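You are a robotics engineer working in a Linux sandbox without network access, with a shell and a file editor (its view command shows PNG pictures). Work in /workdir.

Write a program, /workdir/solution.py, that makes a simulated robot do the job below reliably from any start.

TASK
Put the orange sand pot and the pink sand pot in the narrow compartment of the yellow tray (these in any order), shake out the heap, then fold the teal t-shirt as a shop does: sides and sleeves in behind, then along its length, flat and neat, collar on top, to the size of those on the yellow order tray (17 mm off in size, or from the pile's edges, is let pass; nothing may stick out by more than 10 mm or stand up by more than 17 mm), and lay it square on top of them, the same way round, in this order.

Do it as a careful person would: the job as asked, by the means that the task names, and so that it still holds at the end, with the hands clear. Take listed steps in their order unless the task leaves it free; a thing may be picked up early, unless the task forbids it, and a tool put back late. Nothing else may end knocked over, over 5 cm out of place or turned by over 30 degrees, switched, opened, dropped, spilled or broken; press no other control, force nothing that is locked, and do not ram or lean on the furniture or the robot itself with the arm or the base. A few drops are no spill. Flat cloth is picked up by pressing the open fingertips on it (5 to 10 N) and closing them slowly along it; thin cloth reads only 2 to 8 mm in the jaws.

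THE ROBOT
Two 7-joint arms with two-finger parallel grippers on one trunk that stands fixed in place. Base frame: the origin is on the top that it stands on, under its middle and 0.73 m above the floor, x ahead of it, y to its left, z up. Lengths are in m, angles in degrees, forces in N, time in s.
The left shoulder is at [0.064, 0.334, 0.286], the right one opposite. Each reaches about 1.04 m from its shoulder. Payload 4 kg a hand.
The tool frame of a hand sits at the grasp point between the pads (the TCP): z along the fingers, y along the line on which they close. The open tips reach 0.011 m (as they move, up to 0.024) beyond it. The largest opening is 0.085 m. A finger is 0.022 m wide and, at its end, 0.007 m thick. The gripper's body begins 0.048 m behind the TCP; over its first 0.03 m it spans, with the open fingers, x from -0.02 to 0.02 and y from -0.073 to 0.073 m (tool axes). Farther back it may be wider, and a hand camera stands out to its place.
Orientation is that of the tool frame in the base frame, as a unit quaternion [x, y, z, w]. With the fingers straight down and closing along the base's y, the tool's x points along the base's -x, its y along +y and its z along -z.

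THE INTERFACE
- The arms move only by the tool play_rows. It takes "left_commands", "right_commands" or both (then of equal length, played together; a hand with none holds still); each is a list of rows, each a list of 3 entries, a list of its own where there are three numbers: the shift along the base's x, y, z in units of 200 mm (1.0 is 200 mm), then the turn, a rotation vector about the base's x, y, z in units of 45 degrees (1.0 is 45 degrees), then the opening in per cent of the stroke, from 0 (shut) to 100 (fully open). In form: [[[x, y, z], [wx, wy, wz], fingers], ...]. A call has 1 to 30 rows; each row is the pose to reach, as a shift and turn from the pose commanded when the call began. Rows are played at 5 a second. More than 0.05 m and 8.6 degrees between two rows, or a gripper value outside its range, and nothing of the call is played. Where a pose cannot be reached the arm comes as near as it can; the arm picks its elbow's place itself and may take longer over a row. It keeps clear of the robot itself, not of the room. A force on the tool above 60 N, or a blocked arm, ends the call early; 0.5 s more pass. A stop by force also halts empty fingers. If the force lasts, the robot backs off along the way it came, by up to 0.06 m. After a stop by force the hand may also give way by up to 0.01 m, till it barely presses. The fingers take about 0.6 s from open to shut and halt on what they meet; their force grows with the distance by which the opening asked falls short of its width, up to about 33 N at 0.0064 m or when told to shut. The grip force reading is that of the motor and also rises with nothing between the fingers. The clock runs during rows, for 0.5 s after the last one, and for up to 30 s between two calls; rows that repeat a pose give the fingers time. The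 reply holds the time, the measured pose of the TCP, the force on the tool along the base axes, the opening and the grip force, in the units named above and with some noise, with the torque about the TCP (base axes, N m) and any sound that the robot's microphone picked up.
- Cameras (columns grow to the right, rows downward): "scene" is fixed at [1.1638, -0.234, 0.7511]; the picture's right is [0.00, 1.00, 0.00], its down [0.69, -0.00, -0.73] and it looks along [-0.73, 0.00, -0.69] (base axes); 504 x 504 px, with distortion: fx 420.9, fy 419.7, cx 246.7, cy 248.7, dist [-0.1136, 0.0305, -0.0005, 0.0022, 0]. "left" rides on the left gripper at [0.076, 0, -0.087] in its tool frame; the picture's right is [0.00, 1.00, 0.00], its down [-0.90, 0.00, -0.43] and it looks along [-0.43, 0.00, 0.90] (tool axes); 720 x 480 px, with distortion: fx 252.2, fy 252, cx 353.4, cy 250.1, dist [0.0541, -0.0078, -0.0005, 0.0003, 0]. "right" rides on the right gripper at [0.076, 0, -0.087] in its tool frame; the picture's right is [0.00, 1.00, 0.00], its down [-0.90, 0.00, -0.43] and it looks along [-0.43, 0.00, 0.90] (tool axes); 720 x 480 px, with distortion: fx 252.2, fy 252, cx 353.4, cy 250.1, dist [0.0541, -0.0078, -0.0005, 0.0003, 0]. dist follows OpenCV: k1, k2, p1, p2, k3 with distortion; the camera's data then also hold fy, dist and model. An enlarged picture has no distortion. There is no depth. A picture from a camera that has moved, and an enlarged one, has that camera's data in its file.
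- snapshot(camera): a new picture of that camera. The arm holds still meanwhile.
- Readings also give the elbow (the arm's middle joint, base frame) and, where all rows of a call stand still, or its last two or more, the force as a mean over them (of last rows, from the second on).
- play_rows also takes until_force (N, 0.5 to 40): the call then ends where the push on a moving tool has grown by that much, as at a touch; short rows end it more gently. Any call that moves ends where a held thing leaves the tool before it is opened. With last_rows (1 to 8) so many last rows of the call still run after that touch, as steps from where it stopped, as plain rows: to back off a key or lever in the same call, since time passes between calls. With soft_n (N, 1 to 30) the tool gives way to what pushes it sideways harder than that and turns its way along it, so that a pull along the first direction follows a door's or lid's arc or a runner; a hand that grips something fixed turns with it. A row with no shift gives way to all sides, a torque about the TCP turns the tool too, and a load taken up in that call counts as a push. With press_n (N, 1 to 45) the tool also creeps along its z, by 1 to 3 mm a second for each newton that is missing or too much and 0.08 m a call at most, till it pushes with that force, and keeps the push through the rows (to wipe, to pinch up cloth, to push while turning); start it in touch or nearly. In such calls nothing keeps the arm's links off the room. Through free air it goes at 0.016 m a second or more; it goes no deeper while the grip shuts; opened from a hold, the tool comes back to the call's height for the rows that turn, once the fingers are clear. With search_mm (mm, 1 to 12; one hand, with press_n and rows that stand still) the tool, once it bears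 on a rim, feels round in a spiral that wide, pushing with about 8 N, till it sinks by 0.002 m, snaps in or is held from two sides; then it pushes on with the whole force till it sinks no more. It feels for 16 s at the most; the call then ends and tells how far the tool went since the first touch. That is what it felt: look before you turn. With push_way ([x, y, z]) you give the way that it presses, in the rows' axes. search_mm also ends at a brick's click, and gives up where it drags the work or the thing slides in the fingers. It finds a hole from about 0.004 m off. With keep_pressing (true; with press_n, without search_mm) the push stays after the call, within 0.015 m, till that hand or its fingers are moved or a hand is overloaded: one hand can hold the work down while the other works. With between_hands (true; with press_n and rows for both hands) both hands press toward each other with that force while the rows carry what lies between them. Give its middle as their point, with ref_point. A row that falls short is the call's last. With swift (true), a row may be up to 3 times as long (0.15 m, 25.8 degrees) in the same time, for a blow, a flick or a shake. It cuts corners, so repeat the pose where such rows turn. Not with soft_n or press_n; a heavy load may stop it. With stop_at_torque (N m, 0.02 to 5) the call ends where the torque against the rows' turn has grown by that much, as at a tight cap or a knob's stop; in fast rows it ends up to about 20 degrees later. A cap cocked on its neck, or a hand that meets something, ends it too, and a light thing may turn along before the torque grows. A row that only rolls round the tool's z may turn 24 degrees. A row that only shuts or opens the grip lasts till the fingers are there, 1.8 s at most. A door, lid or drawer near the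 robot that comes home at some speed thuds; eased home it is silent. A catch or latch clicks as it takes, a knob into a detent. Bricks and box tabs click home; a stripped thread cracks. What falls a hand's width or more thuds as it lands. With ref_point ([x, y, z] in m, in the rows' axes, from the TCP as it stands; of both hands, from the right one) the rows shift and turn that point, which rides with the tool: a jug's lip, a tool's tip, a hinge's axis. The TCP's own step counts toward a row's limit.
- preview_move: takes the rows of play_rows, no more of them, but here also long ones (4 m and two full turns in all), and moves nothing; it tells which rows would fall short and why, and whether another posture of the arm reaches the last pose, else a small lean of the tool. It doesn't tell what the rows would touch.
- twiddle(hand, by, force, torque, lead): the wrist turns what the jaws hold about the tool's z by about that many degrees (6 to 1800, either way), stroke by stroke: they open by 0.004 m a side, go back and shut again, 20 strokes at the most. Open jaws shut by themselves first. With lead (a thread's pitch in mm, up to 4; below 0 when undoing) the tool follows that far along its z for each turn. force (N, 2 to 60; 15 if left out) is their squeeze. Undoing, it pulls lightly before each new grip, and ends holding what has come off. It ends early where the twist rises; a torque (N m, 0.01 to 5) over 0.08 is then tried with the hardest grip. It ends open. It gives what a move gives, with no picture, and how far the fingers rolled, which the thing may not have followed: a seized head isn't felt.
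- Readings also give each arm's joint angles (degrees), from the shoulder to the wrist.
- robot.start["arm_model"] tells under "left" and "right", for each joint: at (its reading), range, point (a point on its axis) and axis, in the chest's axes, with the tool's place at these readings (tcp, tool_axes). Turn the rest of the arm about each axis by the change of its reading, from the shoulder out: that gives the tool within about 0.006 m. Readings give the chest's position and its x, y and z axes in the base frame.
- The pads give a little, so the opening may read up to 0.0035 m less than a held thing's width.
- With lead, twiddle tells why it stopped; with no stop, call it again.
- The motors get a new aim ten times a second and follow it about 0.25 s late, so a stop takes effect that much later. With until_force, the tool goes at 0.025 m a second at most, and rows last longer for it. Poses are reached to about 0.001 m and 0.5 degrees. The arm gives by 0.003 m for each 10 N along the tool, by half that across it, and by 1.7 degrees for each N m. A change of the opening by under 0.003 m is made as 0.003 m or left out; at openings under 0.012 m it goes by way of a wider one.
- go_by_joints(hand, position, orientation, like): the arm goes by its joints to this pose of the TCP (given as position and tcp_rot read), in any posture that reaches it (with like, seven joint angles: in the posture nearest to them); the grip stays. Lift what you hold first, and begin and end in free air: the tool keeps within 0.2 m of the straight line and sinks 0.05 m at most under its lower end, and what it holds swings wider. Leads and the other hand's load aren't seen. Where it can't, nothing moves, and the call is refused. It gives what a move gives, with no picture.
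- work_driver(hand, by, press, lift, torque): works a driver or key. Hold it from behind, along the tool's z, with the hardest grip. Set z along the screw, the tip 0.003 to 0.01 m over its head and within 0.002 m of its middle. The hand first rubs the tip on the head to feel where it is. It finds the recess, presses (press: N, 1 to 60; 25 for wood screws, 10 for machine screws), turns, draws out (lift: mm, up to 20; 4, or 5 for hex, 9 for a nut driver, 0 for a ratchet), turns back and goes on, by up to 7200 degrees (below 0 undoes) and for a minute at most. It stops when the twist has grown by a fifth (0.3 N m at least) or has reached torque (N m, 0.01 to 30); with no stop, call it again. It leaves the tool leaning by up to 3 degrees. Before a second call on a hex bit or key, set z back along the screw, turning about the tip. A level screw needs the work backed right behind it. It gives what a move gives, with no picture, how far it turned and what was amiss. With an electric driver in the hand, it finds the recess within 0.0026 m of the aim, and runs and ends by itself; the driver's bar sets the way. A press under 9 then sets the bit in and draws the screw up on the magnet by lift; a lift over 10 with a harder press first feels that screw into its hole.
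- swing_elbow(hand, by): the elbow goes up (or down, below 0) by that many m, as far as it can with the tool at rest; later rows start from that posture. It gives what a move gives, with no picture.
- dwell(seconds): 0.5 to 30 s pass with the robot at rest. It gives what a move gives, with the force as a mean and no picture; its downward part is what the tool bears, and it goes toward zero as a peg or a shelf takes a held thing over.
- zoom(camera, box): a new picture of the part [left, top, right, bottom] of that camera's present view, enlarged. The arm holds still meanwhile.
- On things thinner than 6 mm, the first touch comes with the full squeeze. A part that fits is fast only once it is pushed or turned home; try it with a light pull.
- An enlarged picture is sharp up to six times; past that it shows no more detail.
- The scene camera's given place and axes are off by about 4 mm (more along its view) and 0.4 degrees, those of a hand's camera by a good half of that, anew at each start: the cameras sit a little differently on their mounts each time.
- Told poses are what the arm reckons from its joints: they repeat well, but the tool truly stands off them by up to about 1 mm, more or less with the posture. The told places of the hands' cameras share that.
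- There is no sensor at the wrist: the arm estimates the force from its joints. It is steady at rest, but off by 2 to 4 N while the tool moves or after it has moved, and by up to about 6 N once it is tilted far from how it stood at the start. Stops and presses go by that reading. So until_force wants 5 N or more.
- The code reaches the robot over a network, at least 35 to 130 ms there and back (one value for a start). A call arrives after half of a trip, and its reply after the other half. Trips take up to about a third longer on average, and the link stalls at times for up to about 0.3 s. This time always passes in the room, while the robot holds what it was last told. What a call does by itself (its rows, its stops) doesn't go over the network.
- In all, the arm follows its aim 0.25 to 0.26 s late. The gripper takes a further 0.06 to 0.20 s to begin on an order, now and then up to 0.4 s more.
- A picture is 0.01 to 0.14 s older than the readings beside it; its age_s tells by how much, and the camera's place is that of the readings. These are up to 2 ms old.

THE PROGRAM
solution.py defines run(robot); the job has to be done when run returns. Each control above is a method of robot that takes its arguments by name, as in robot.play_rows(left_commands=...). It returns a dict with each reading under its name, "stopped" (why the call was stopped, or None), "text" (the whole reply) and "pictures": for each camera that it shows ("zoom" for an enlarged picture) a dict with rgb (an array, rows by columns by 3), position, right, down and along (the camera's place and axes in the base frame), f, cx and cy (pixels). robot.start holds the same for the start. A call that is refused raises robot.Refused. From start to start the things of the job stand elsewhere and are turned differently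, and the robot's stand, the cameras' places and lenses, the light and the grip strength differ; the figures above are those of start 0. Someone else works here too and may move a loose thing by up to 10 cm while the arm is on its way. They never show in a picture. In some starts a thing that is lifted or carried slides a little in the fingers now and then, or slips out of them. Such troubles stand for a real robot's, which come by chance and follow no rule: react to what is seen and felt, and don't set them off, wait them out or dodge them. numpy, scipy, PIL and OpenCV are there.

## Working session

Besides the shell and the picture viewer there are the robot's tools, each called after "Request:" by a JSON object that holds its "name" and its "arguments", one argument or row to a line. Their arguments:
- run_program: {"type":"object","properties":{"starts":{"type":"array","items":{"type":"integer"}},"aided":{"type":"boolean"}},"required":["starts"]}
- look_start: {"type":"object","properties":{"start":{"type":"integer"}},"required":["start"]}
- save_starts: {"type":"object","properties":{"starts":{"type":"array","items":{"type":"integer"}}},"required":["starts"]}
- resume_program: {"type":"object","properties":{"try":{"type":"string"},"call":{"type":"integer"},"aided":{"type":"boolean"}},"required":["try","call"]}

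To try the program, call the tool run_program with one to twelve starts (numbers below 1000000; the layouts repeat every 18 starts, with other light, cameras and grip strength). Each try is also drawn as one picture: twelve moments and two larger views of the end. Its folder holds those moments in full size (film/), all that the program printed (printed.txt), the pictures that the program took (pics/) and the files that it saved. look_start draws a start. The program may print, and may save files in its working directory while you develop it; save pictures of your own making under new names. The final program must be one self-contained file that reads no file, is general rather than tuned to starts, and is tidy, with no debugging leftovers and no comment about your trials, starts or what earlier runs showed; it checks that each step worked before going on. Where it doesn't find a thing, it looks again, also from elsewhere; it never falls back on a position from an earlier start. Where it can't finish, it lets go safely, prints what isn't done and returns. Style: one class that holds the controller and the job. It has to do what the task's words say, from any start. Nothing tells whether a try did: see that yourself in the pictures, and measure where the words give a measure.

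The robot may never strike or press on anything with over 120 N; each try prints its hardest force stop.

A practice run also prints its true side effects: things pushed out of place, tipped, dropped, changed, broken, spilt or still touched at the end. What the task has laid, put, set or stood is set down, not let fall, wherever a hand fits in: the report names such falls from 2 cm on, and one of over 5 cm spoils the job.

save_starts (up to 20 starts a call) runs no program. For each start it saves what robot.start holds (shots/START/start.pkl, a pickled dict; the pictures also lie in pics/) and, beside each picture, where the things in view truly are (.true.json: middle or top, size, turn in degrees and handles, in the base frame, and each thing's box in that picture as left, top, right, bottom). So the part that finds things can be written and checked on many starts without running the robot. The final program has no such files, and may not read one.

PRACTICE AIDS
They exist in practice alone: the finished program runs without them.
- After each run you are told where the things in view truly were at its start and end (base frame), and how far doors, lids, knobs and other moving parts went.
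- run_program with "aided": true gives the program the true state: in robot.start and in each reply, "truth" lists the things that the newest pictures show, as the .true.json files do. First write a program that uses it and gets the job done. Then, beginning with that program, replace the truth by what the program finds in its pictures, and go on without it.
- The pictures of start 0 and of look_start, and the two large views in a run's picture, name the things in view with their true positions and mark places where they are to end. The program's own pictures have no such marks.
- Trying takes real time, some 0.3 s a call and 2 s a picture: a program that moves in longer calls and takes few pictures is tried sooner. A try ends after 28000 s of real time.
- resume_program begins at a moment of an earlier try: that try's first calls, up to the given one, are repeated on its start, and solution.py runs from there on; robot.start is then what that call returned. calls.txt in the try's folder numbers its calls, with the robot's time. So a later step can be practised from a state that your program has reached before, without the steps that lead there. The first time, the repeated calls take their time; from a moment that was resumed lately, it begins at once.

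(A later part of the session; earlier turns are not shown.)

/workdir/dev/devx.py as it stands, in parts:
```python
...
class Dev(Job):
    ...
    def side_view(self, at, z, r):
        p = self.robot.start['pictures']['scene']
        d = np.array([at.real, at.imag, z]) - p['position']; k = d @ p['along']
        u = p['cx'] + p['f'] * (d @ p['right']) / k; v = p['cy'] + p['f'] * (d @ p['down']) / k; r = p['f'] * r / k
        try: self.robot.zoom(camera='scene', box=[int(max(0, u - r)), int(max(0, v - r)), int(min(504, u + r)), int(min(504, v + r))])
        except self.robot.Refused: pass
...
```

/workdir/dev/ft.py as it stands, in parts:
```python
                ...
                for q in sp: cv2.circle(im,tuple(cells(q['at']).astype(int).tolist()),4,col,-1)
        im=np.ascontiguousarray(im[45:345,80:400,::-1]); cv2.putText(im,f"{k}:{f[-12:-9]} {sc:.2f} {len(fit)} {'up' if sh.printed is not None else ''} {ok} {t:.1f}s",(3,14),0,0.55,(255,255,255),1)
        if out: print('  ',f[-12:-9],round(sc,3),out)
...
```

View /tmp/m.png

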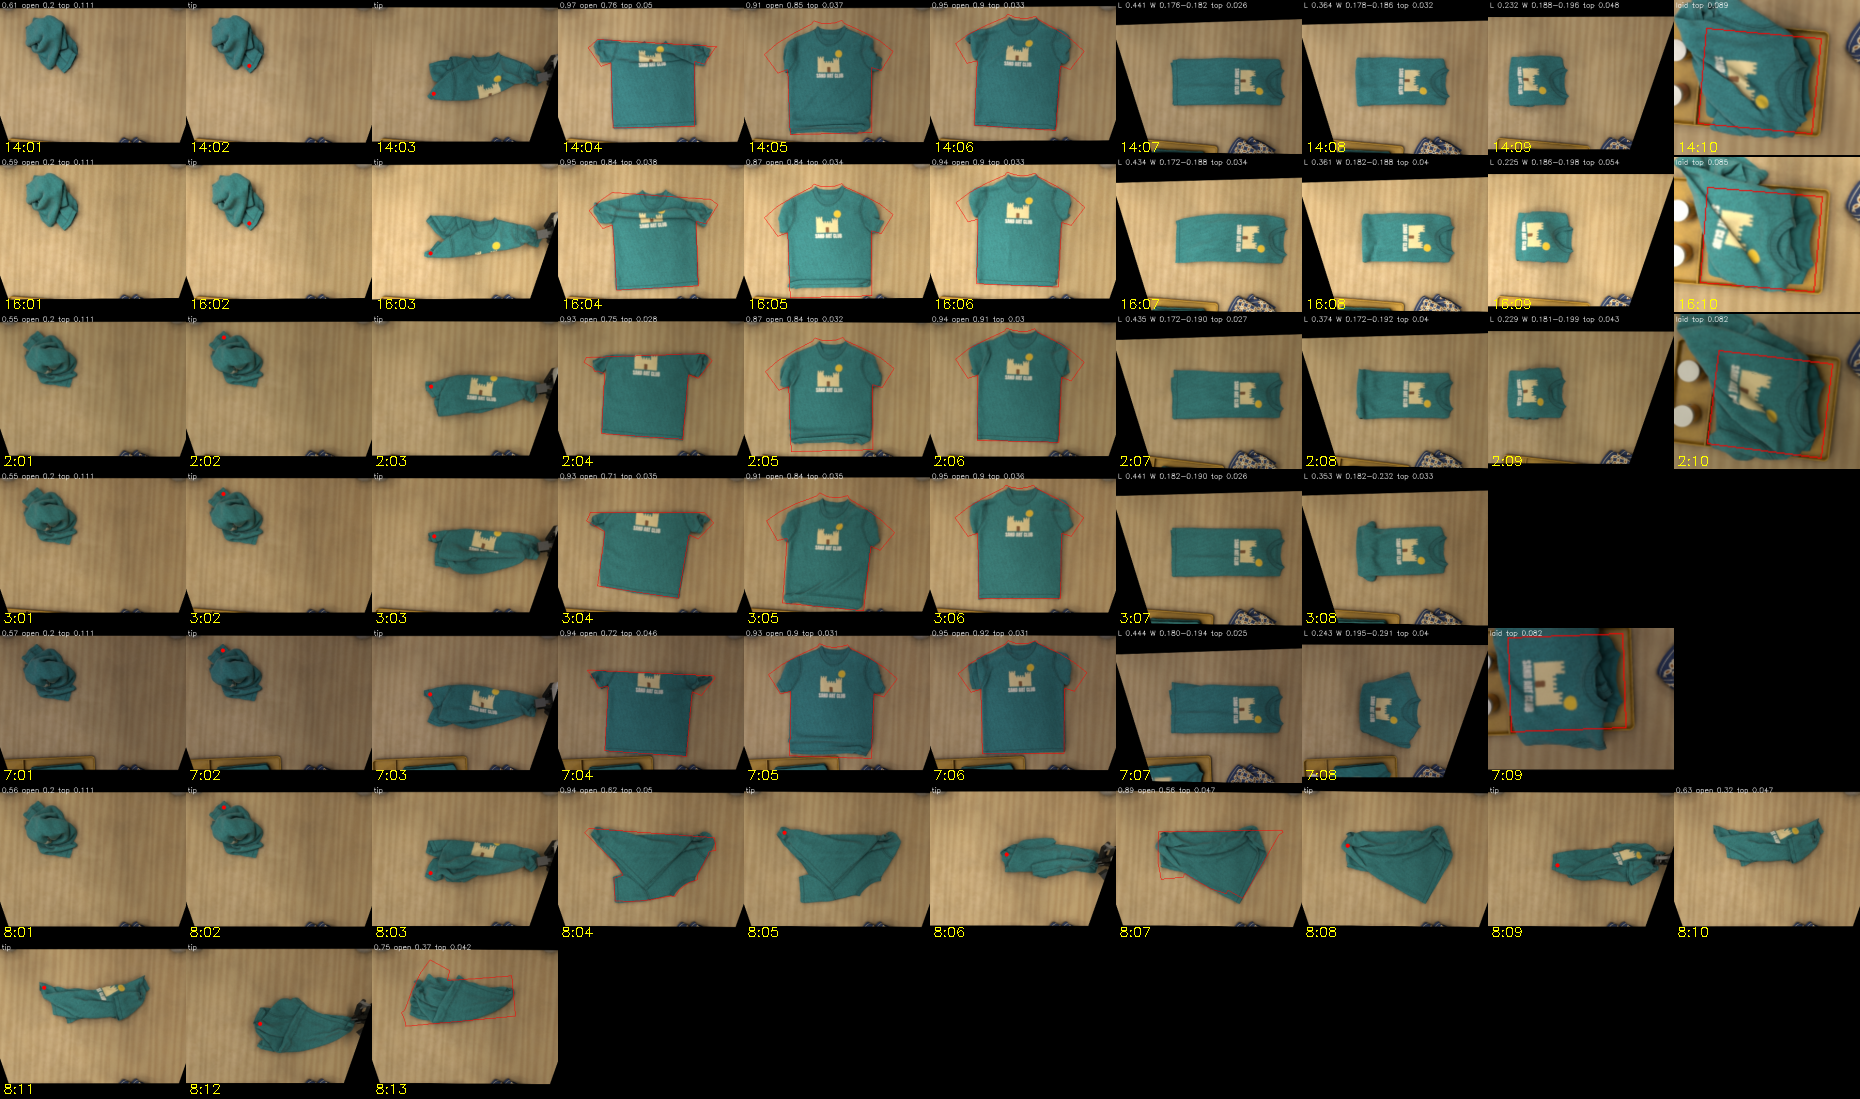

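```bash
cd /workdir/dev; cat > sv.py <<'E'
import sys,glob,cv2,json,numpy as np
# scene zooms of a run: python3 sv.py 012 4,5 H [slice]
run=sys.argv[1]; ks=sys.argv[2].split(','); H=int(sys.argv[3]); sl=sys.argv[4] if len(sys.argv)>4 else ':'
rows=[]
for k in ks:
    fs=[f for f in sorted(glob.glob(f'/workdir/runs/{run}_start{k}/pics/*_zoom.png')) if json.load(open(f[:-3]+'json'))['position'][0]>1.05]
    fs=eval('fs['+sl+']'); ims=[]
    for f in fs:
        im=cv2.imread(f); im=cv2.resize(im,(int(im.shape[1]*H/im.shape[0]),H),interpolation=cv2.INTER_AREA)
        cv2.putText(im,f'{k}:{f[-12:-9]}',(3,H-4),0,0.45,(0,255,255),1); ims.append(im)
    if ims: rows.append(np.hstack(ims))
W=max(r.shape[1] for r in rows)
cv2.imwrite('/tmp/m.png',np.vstack([np.pad(r,((0,2),(0,W-r.shape[1]),(0,0))) for r in rows]))
E
cat ../runs/012_start4/pics/174_zoom.json | head -c 600; python3 sv.py 012 4,5,16,2 310 -6:; tail -32 ../runs/012_start4/log.txt | cut -c1-200
```

```text
{"position": [1.0929, -0.0256, 0.8369], "right": [-0.2597, 0.9657, 0.0], "down": [0.7117, 0.1914, -0.6759], "along": [-0.6527, -0.1755, -0.737], "f": 1372.9, "cx": 97.6, "cy": 310.2, "age_s": 0.109}[309.0 1559s]      move l (0.400,0.341,0.1997) yaw 179 lean (-0,-0) gap 0.0335 F [-0.4, 0.1, 0.2] q [2, 10, 6, 112, -1, 58, 4] el [0.13, 0.33, 0.7]
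[310.8 1562s]      move r (0.395,-0.140,0.4302) yaw 180 lean (0,-0) gap 0.0853 F [0.4, 2.3, 1.0] q [33, 10, 5, 68, -1, 102, -29] el [0.13, -0.29, 0.7]
[310.8 1563s] truth {'own_corners': [[0.345, -0.167, 0.022], [0.438, -0.181, 0.031], [0.361, -0.167, 0.022], [0.435, -0.156, 0.005]], 'neck': [0.379, -0.073, 0.002], 'lies_open': 0.27, 'top_z': 0.044}
[310.8 1563s] strip (0.383-0.054j) -89.3 len 0.227 widths [0.184, 0.19, 0.196, 0.198, 0.194, 0.192]
[310.8 1564s] pinch {'right': (0.457-0.1j), 'left': (0.313-0.101j)} (0.004, 40)
[324.4 1580s]      move l (0.313,-0.101,0.1142) yaw 1 lean (7,0) gap 0.0335 F [-1.5, -0.9, -0.6] q [55, 34, -13, 94, 18, 51, 102] el [0.2, 0.14, 0.63]
[324.4 1580s]      move r (0.457,-0.100,0.1139) yaw 180 lean (-7,-0) gap 0.0341 F [-0.9, 1.4, 2.3] q [26, 35, -4, 92, -1, 60, -28] el [0.28, -0.23, 0.63]
[325.6 1585s]      move l (0.313,-0.101,0.0093) yaw 1 lean (7,0) gap 0.0335 F [-0.7, -1.1, -0.5] q [58, 44, -9, 99, 21, 36, 98] el [0.22, 0.09, 0.59]
[325.6 1585s]      move r (0.458,-0.099,0.0098) yaw 181 lean (-7,0) gap 0.0341 F [0.4, 0.7, 1.9] q [25, 45, -4, 96, -1, 46, -26] el [0.33, -0.21, 0.58]
[326.8 1599s]      press l (0.314,-0.102,0.0035) yaw 1 lean (7,-0) gap 0.0341 F [-2.7, -0.7, 7.1] q [58, 45, -9, 99, 22, 35, 98] el [0.22, 0.08, 0.58]
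[326.8 1599s]      press r (0.457,-0.099,0.0059) yaw 181 lean (-7,0) gap 0.0341 F [-0.5, -0.5, 3.7] q [25, 45, -4, 96, -1, 45, -26] el [0.33, -0.21, 0.58]
[332.9 1687s]      press l (0.315,-0.103,0.0050) yaw 1 lean (7,-0) gap 0.0068 F [-0.2, -1.3, 6.5] q [58, 45, -9, 99, 22, 35, 98] el [0.22, 0.08, 0.59]
[332.9 1687s]      press r (0.457,-0.100,0.0054) yaw 181 lean (-7,-0) gap 0.0068 F [-0.6, 0.6, 6.3] q [26, 46, -3, 96, -1, 45, -26] el [0.33, -0.21, 0.58]
[335.5 1747s]      move l (0.310,-0.120,0.2350) yaw 1 lean (10,-12) gap 0.004 F [0.8, -0.3, -1.5] q [51, 21, -17, 94, 13, 52, 106] el [0.16, 0.22, 0.68]
[335.5 1747s]      move r (0.459,-0.119,0.2372) yaw 181 lean (-8,0) gap 0.004 F [-1.4, 1.7, 0.8] q [23, 27, -4, 80, -2, 79, -25] el [0.24, -0.26, 0.66]
[338.4 1804s]      move l (0.670,-0.257,0.2300) yaw 3 lean (20,-24) gap 0.0037 F [0.8, 0.1, -0.6] q [39, 60, -17, 28, 13, 62, 131] el [0.35, 0.11, 0.5]
[338.4 1804s]      move r (0.818,-0.250,0.2305) yaw 183 lean (17,2) gap 0.004 F [-3.3, 1.8, 1.0] q [6, 56, 0, 29, 0, 77, -4] el [0.41, -0.3, 0.52]
[341.0 1861s]      move l (0.658,-0.058,0.0573) yaw 3 lean (16,-20) gap 0.0031 F [0.3, 0.3, 0.7] q [18, 53, -20, 76, 11, 29, 142] el [0.38, 0.23, 0.54]
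[341.0 1861s]      move r (0.807,-0.050,0.0574) yaw 183 lean (15,6) gap 0.004 F [-1.3, 0.7, 2.9] q [20, 70, 0, 30, 0, 64, -17] el [0.43, -0.2, 0.43]
[342.9 1880s]      move l (0.658,-0.058,0.0573) yaw 3 lean (16,-20) gap 0.0344 F [0.1, 0.1, 0.3] q [18, 53, -20, 76, 11, 29, 142] el [0.38, 0.23, 0.54]
[342.9 1880s]      move r (0.807,-0.051,0.0568) yaw 183 lean (14,6) gap 0.0341 F [1.1, 0.0, 2.8] q [20, 70, 0, 28, 0, 65, -17] el [0.43, -0.2, 0.43]
[344.1 1886s]      move l (0.634,-0.027,0.1480) yaw 3 lean (16,-20) gap 0.0344 F [-0.2, 0.2, -0.9] q [13, 43, -24, 80, 10, 36, 142] el [0.34, 0.27, 0.6]
[344.1 1886s]      move r (0.783,-0.060,0.1468) yaw 183 lean (15,6) gap 0.0341 F [-1.7, 1.8, -0.1] q [20, 61, 0, 33, 0, 70, -17] el [0.41, -0.21, 0.49]
[344.1 1886s] PILE DONE
[347.5 1888s]      move l (0.401,0.339,0.1992) yaw 11 lean (-0,0) gap 0.0344 F [-0.5, -0.6, -1.7] q [-22, 12, -24, 111, 6, 58, 164] el [0.14, 0.37, 0.7]
[349.6 1891s]      move r (0.638,-0.165,0.2998) yaw 180 lean (12,0) gap 0.0849 F [-3.2, 0.3, 1.4] q [18, 31, 2, 62, 3, 75, -18] el [0.27, -0.27, 0.65]
[349.6 1892s] truth {'own_corners': [[0.517, -0.243, 0.008], [0.576, -0.179, 0.012], [0.826, -0.154, 0.049], [0.583, -0.197, 0.021]], 'neck': [0.737, -0.037, 0.047], 'lies_open': 0.38, 'top_z': 0.086}
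[351.2 1894s]      move l (0.399,0.340,0.2001) yaw 11 lean (0,0) gap 0.0344 F [-0.4, -0.3, -1.8] q [-22, 11, -24, 112, 5, 58, 165] el [0.13, 0.37, 0.7]
[352.6 1896s]      move r (0.638,-0.075,0.2999) yaw 180 lean (12,-0) gap 0.0849 F [0.1, -0.1, 2.5] q [28, 37, 2, 52, 4, 80, -26] el [0.29, -0.22, 0.62]
[352.6 1897s] truth {'own_corners': [[0.517, -0.243, 0.008], [0.576, -0.179, 0.012], [0.826, -0.154, 0.049], [0.583, -0.197, 0.021]], 'neck': [0.737, -0.037, 0.047], 'lies_open': 0.38, 'top_z': 0.086}
[352.6 1897s] laid {'name': 'teal t-shirt', 'centre': [0.678, -0.178, 0.045], 'corners': [[0.85, -0.141, 0.043], [0.805, -0.03, 0.057], [0.516, -0.231, 0.006], [0.517, -0.298, 0.01]], 'top_z': 0.086, 
[352.6 1898s] done
```

View /tmp/m.png

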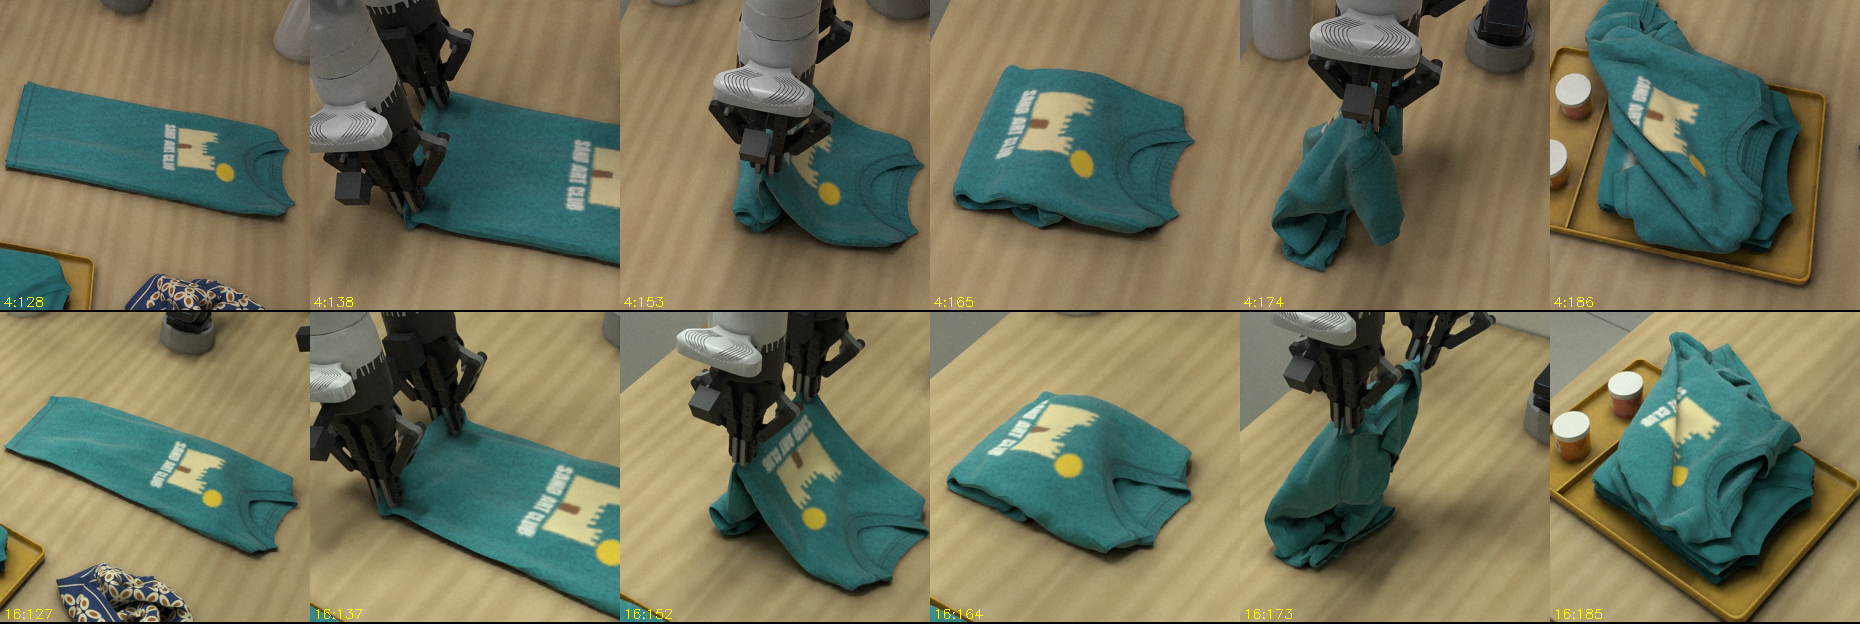

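```bash
cd /workdir/dev; sed -i "s/\['position'\]\[0\]>1.05/['position'][2]>0.6/" sv.py; for s in 4 5 6 14 16 2 3 7; do echo "== $s $(head -1 ../runs/012_start$s/log.txt | cut -c60-200)"; grep -B1 -E "strip \(" ../runs/012_start$s/log.txt | grep -v '^--' | cut -c1-190 | sed 's/own_corners//; s/widths.*//' ; done; python3 sv.py 012 5,14,2,6 370 -5:-1
```

```text
== 4 ck': True, 'narrow': (0.03, 0.044), 'cross': 'X3', 'd1': 0.065, 'g1': 65, 'rho': 0.7, 'depth': 0.046, 'carry': 40, 'lean': (16-20j)}
[227.4 1199s] truth {'': [[0.354, -0.14, 0.002], [0.433, -0.136, 0.001], [0.369, 0.182, 0.009], [0.449, 0.196, 0.001]], 'neck': [0.38, 0.285, 0.002], 'lies_open': 0.54, 'top_z': 0
[227.4 1199s] strip (0.388+0.301j) -89.9 len 0.44 
[267.1 1354s] truth {'': [[0.354, -0.1, 0.001], [0.437, -0.077, 0.003], [0.37, 0.12, 0.009], [0.451, 0.133, 0.001]], 'neck': [0.383, 0.222, 0.002], 'lies_open': 0.45, 'top_z': 0.0
[267.1 1354s] strip (0.391+0.239j) -90.5 len 0.379 
[310.8 1563s] truth {'': [[0.345, -0.167, 0.022], [0.438, -0.181, 0.031], [0.361, -0.167, 0.022], [0.435, -0.156, 0.005]], 'neck': [0.379, -0.073, 0.002], 'lies_open': 0.27, 'top_
[310.8 1563s] strip (0.383-0.054j) -89.3 len 0.227 
== 5 ': False, 'narrow': (0.03, 0.044), 'cross': 'X3', 'd1': 0.085, 'g1': 55, 'rho': 0.9, 'depth': 0.046, 'carry': 40, 'lean': (16-20j)}
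[215.4 1174s] truth {'': [[0.336, -0.144, 0.002], [0.413, -0.137, 0.002], [0.384, 0.185, 0.013], [0.44, 0.185, 0.001]], 'neck': [0.389, 0.278, 0.002], 'lies_open': 0.51, 'top_z': 
[215.4 1174s] strip (0.385+0.29j) -89.4 len 0.443 
[258.6 1391s] truth {'': [[0.33, -0.082, 0.003], [0.42, -0.076, 0.003], [0.384, 0.1, 0.013], [0.442, 0.102, 0.001]], 'neck': [0.389, 0.193, 0.002], 'lies_open': 0.42, 'top_z': 0.0
[258.6 1391s] strip (0.387+0.207j) -90.0 len 0.368 
[301.2 1601s] truth {'': [[0.318, -0.137, 0.021], [0.431, -0.156, 0.011], [0.373, -0.161, 0.015], [0.428, -0.146, 0.013]], 'neck': [0.388, -0.077, 0.002], 'lies_open': 0.29, 'top_
[301.2 1601s] strip (0.38-0.064j) -87.3 len 0.237 
== 6 ck': True, 'narrow': (0.03, 0.044), 'cross': 'X3', 'd1': 0.065, 'g1': 65, 'rho': 0.9, 'depth': 0.052, 'carry': 58, 'lean': (16-20j)}
[187.2 940s] truth {'': [[0.335, -0.133, 0.002], [0.426, -0.142, 0.002], [0.392, 0.187, 0.019], [0.441, 0.197, 0.001]], 'neck': [0.395, 0.282, 0.002], 'lies_open': 0.52, 'top_z': 
[187.2 940s] strip (0.387+0.293j) -89.7 len 0.442 
[227.8 1106s] truth {'': [[0.349, -0.163, 0.002], [0.416, -0.147, 0.002], [0.399, 0.126, 0.02], [0.448, 0.137, 0.001]], 'neck': [0.403, 0.221, 0.002], 'lies_open': 0.49, 'top_z': 
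[227.8 1106s] strip (0.397+0.232j) -90.8 len 0.415 
[265.9 1274s] truth {'': [[0.327, -0.101, 0.009], [0.428, -0.114, 0.011], [0.389, 0.043, 0.02], [0.437, 0.057, 0.001]], 'neck': [0.388, 0.138, 0.002], 'lies_open': 0.4, 'top_z': 0
[265.9 1274s] strip (0.384+0.15j) -89.1 len 0.337 
[310.6 1476s] truth {'': [[0.323, -0.171, 0.021], [0.429, -0.203, 0.025], [0.392, -0.157, 0.028], [0.43, -0.142, 0.001]], 'neck': [0.393, -0.072, 0.002], 'lies_open': 0.3, 'top_z'
[310.6 1476s] strip (0.384-0.06j) -88.0 len 0.246 
== 14 ick': True, 'narrow': (0.03, 0.044), 'cross': 'X3', 'd1': 0.085, 'g1': 55, 'rho': 0.7, 'depth': 0.046, 'carry': 40, 'lean': (16-20j)}
[241.5 1273s] truth {'': [[0.332, -0.139, 0.002], [0.424, -0.134, 0.001], [0.376, 0.183, 0.012], [0.44, 0.192, 0.001]], 'neck': [0.389, 0.28, 0.002], 'lies_open': 0.53, 'top_z': 0
[241.5 1273s] strip (0.384+0.293j) -89.8 len 0.441 
[282.0 1436s] truth {'': [[0.33, -0.094, 0.013], [0.422, -0.088, 0.001], [0.374, 0.099, 0.011], [0.438, 0.111, 0.002]], 'neck': [0.388, 0.196, 0.002], 'lies_open': 0.43, 'top_z': 
[282.0 1436s] strip (0.384+0.209j) -90.0 len 0.364 
[326.1 1651s] truth {'': [[0.339, -0.164, 0.021], [0.437, -0.161, 0.016], [0.371, -0.148, 0.024], [0.426, -0.133, 0.001]], 'neck': [0.389, -0.064, 0.002], 'lies_open': 0.28, 'top_
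[326.1 1651s] strip (0.378-0.051j) -88.0 len 0.232 
== 16 k': False, 'narrow': (0.03, 0.044), 'cross': 'X3', 'd1': 0.075, 'g1': 80, 'rho': 0.9, 'depth': 0.052, 'carry': 58, 'lean': (16-20j)}
[223.1 1345s] truth {'': [[0.382, -0.094, 0.002], [0.409, -0.119, 0.002], [0.383, 0.19, 0.021], [0.428, 0.198, 0.001]], 'neck': [0.392, 0.291, 0.002], 'lies_open': 0.52, 'top_z': 
[223.1 1345s] strip (0.384+0.303j) -89.8 len 0.434 
[263.4 1486s] truth {'': [[0.381, -0.089, 0.006], [0.409, -0.091, 0.001], [0.379, 0.116, 0.021], [0.424, 0.126, 0.001]], 'neck': [0.386, 0.219, 0.002], 'lies_open': 0.44, 'top_z':
[263.4 1486s] strip (0.384+0.23j) -90.6 len 0.361 
[307.5 1659s] truth {'': [[0.38, -0.134, 0.013], [0.41, -0.137, 0.017], [0.378, -0.13, 0.041], [0.412, -0.117, 0.004]], 'neck': [0.385, -0.036, 0.002], 'lies_open': 0.28, 'top_z':
[307.5 1659s] strip (0.38-0.03j) -90.9 len 0.225 
== 2 ck': True, 'narrow': (0.03, 0.044), 'cross': 'X3', 'd1': 0.065, 'g1': 65, 'rho': 0.9, 'depth': 0.046, 'carry': 40, 'lean': (16-20j)}
[224.7 1178s] truth {'': [[0.334, -0.144, 0.002], [0.426, -0.148, 0.002], [0.371, 0.182, 0.014], [0.444, 0.186, 0.003]], 'neck': [0.385, 0.275, 0.002], 'lies_open': 0.52, 'top_z':
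[224.7 1178s] strip (0.385+0.288j) -90.7 len 0.435 
[268.0 1372s] truth {'': [[0.339, -0.092, 0.005], [0.445, -0.094, 0.002], [0.371, 0.119, 0.013], [0.444, 0.124, 0.003]], 'neck': [0.385, 0.211, 0.002], 'lies_open': 0.45, 'top_z':
[268.0 1372s] strip (0.386+0.224j) -90.8 len 0.374 
[311.2 1552s] truth {'': [[0.339, -0.168, 0.018], [0.437, -0.163, 0.015], [0.354, -0.15, 0.031], [0.416, -0.136, 0.002]], 'neck': [0.376, -0.074, 0.002], 'lies_open': 0.29, 'top_z
[311.2 1552s] strip (0.371-0.059j) -86.9 len 0.229 
== 3 ': True, 'narrow': (0.03, 0.044), 'cross': 'X3', 'd1': 0.085, 'g1': 40, 'rho': 0.9, 'depth': 0.046, 'carry': 40, 'lean': (16-20j)}
[220.9 1363s] truth {'': [[0.341, -0.147, 0.002], [0.429, -0.149, 0.002], [0.362, 0.17, 0.01], [0.43, 0.189, 0.001]], 'neck': [0.387, 0.277, 0.002], 'lies_open': 0.54, 'top_z': 0.
[220.9 1363s] strip (0.385+0.291j) -90.2 len 0.441 
[263.7 1551s] truth {'': [[0.279, -0.089, 0.001], [0.465, -0.087, 0.002], [0.357, 0.078, 0.01], [0.424, 0.103, 0.001]], 'neck': [0.375, 0.186, 0.002], 'lies_open': 0.43, 'top_z': 
[263.7 1551s] strip (0.376+0.202j) -88.7 len 0.353 
== 7 ck': True, 'narrow': (0.03, 0.044), 'cross': 'X1', 'd1': 0, 'g1': 0, 'rho': 0, 'depth': 0.052, 'carry': 58, 'lean': (16-20j)}
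[221.6 1292s] truth {'': [[0.319, -0.146, 0.002], [0.418, -0.14, 0.002], [0.366, 0.187, 0.016], [0.434, 0.182, 0.001]], 'neck': [0.386, 0.278, 0.002], 'lies_open': 0.54, 'top_z': 
[221.6 1293s] strip (0.386+0.288j) -90.8 len 0.444 
[269.0 1487s] truth {'': [[0.315, 0.022, 0.002], [0.501, 0.035, 0.002], [0.454, 0.053, 0.009], [0.327, 0.058, 0.001]], 'neck': [0.398, 0.093, 0.002], 'lies_open': 0.36, 'top_z': 0
[269.0 1487s] strip (0.395+0.103j) -94.6 len 0.243 
```

View /tmp/m.png

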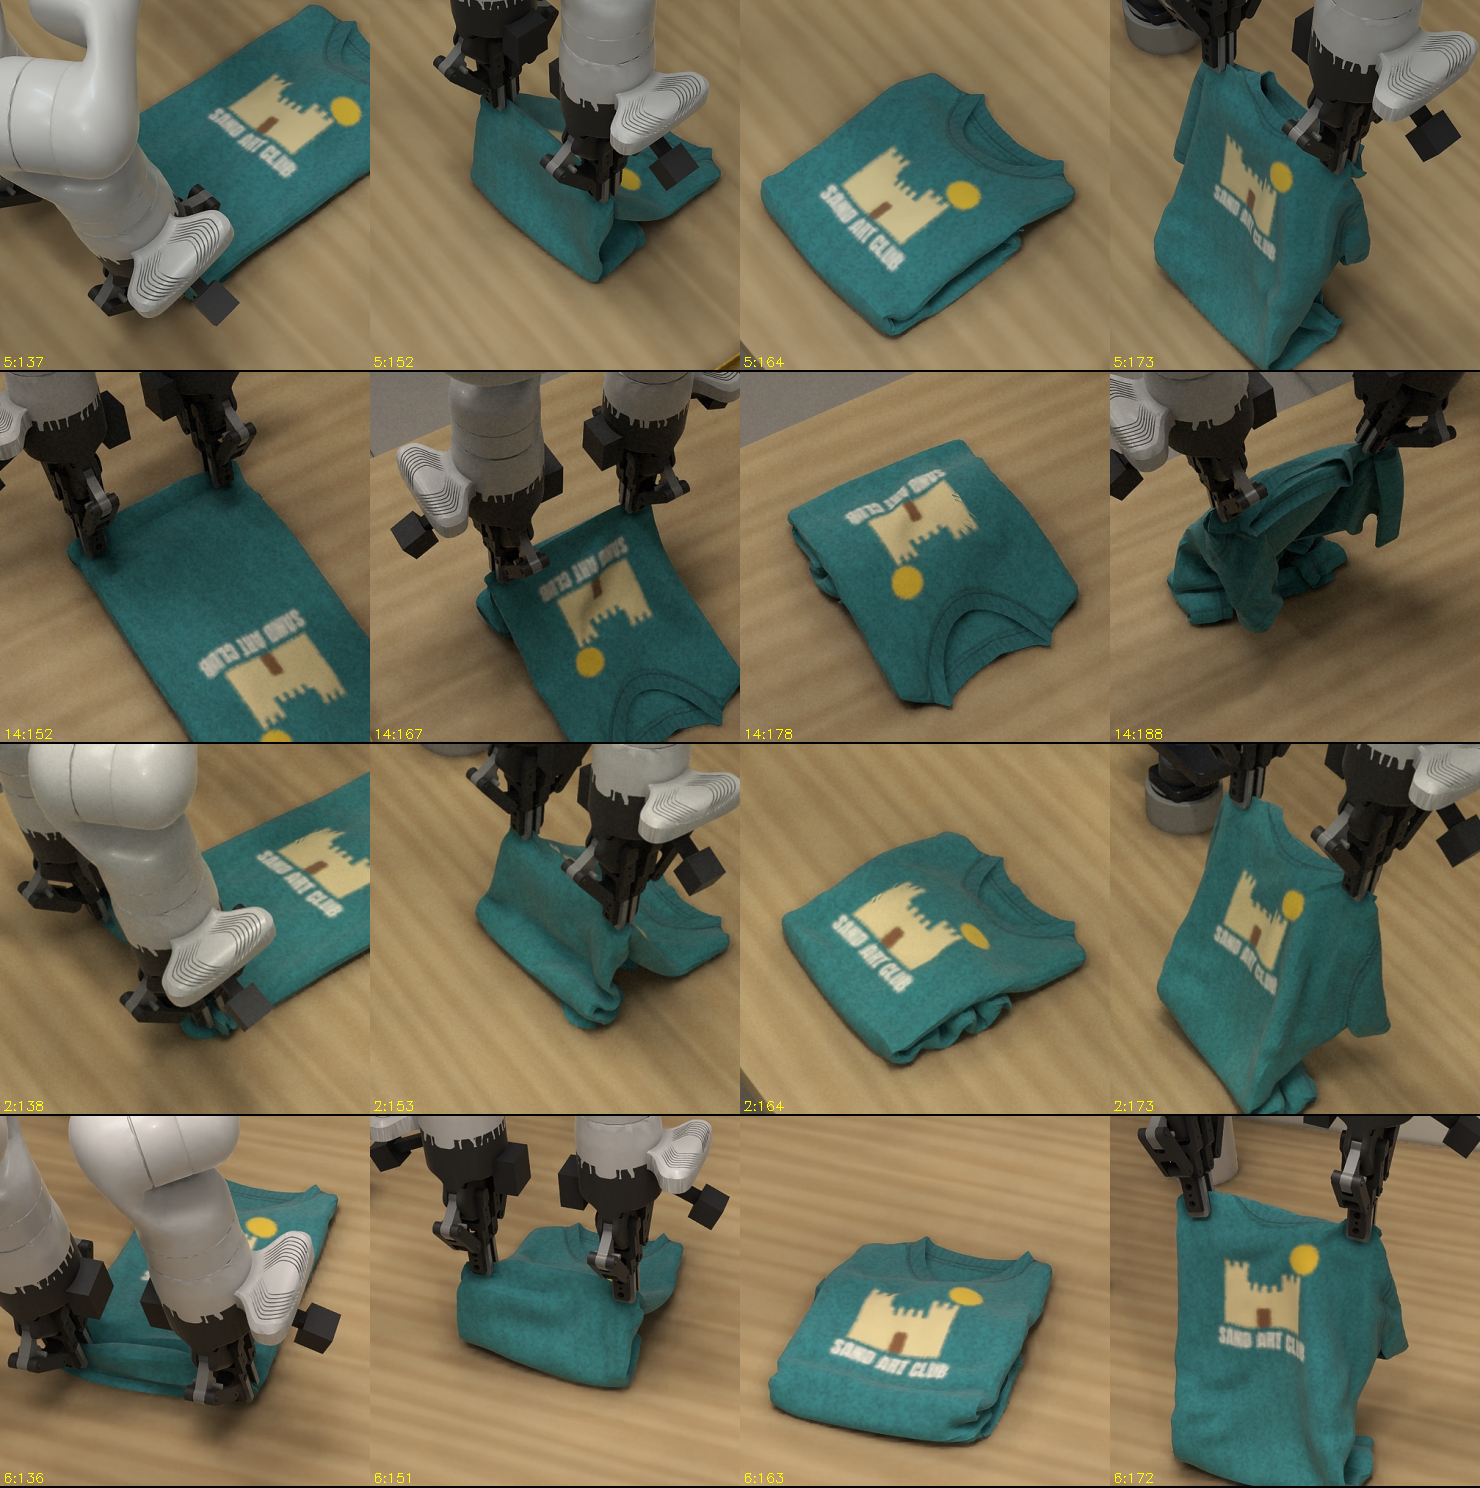

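```bash
cd /workdir/dev; cat > sv2.py <<'E'
import sys,glob,cv2,json,numpy as np
run=sys.argv[1]; ks=sys.argv[2].split(','); H=int(sys.argv[3]); sl=sys.argv[4]; ims=[]
for k in ks:
    fs=[f for f in sorted(glob.glob(f'/workdir/runs/{run}_start{k}/pics/*_zoom.png')) if json.load(open(f[:-3]+'json'))['position'][2]>0.6]
    for f in eval('fs['+sl+']'):
        im=cv2.resize(cv2.imread(f),(H,H),interpolation=cv2.INTER_AREA)
        cv2.putText(im,f'{k}:{f[-12:-9]}',(3,H-4),0,0.45,(0,255,255),1); ims.append(im)
n=1900//H
while len(ims)%n: ims.append(ims[0]*0)
cv2.imwrite('/tmp/m.png',np.vstack([np.hstack(ims[i:i+n]) for i in range(0,len(ims),n)]))
E
python3 sv2.py 012 0,1,4,5,6,11,14,16,2,3,7 230 :2
```

```text
(no output)
```

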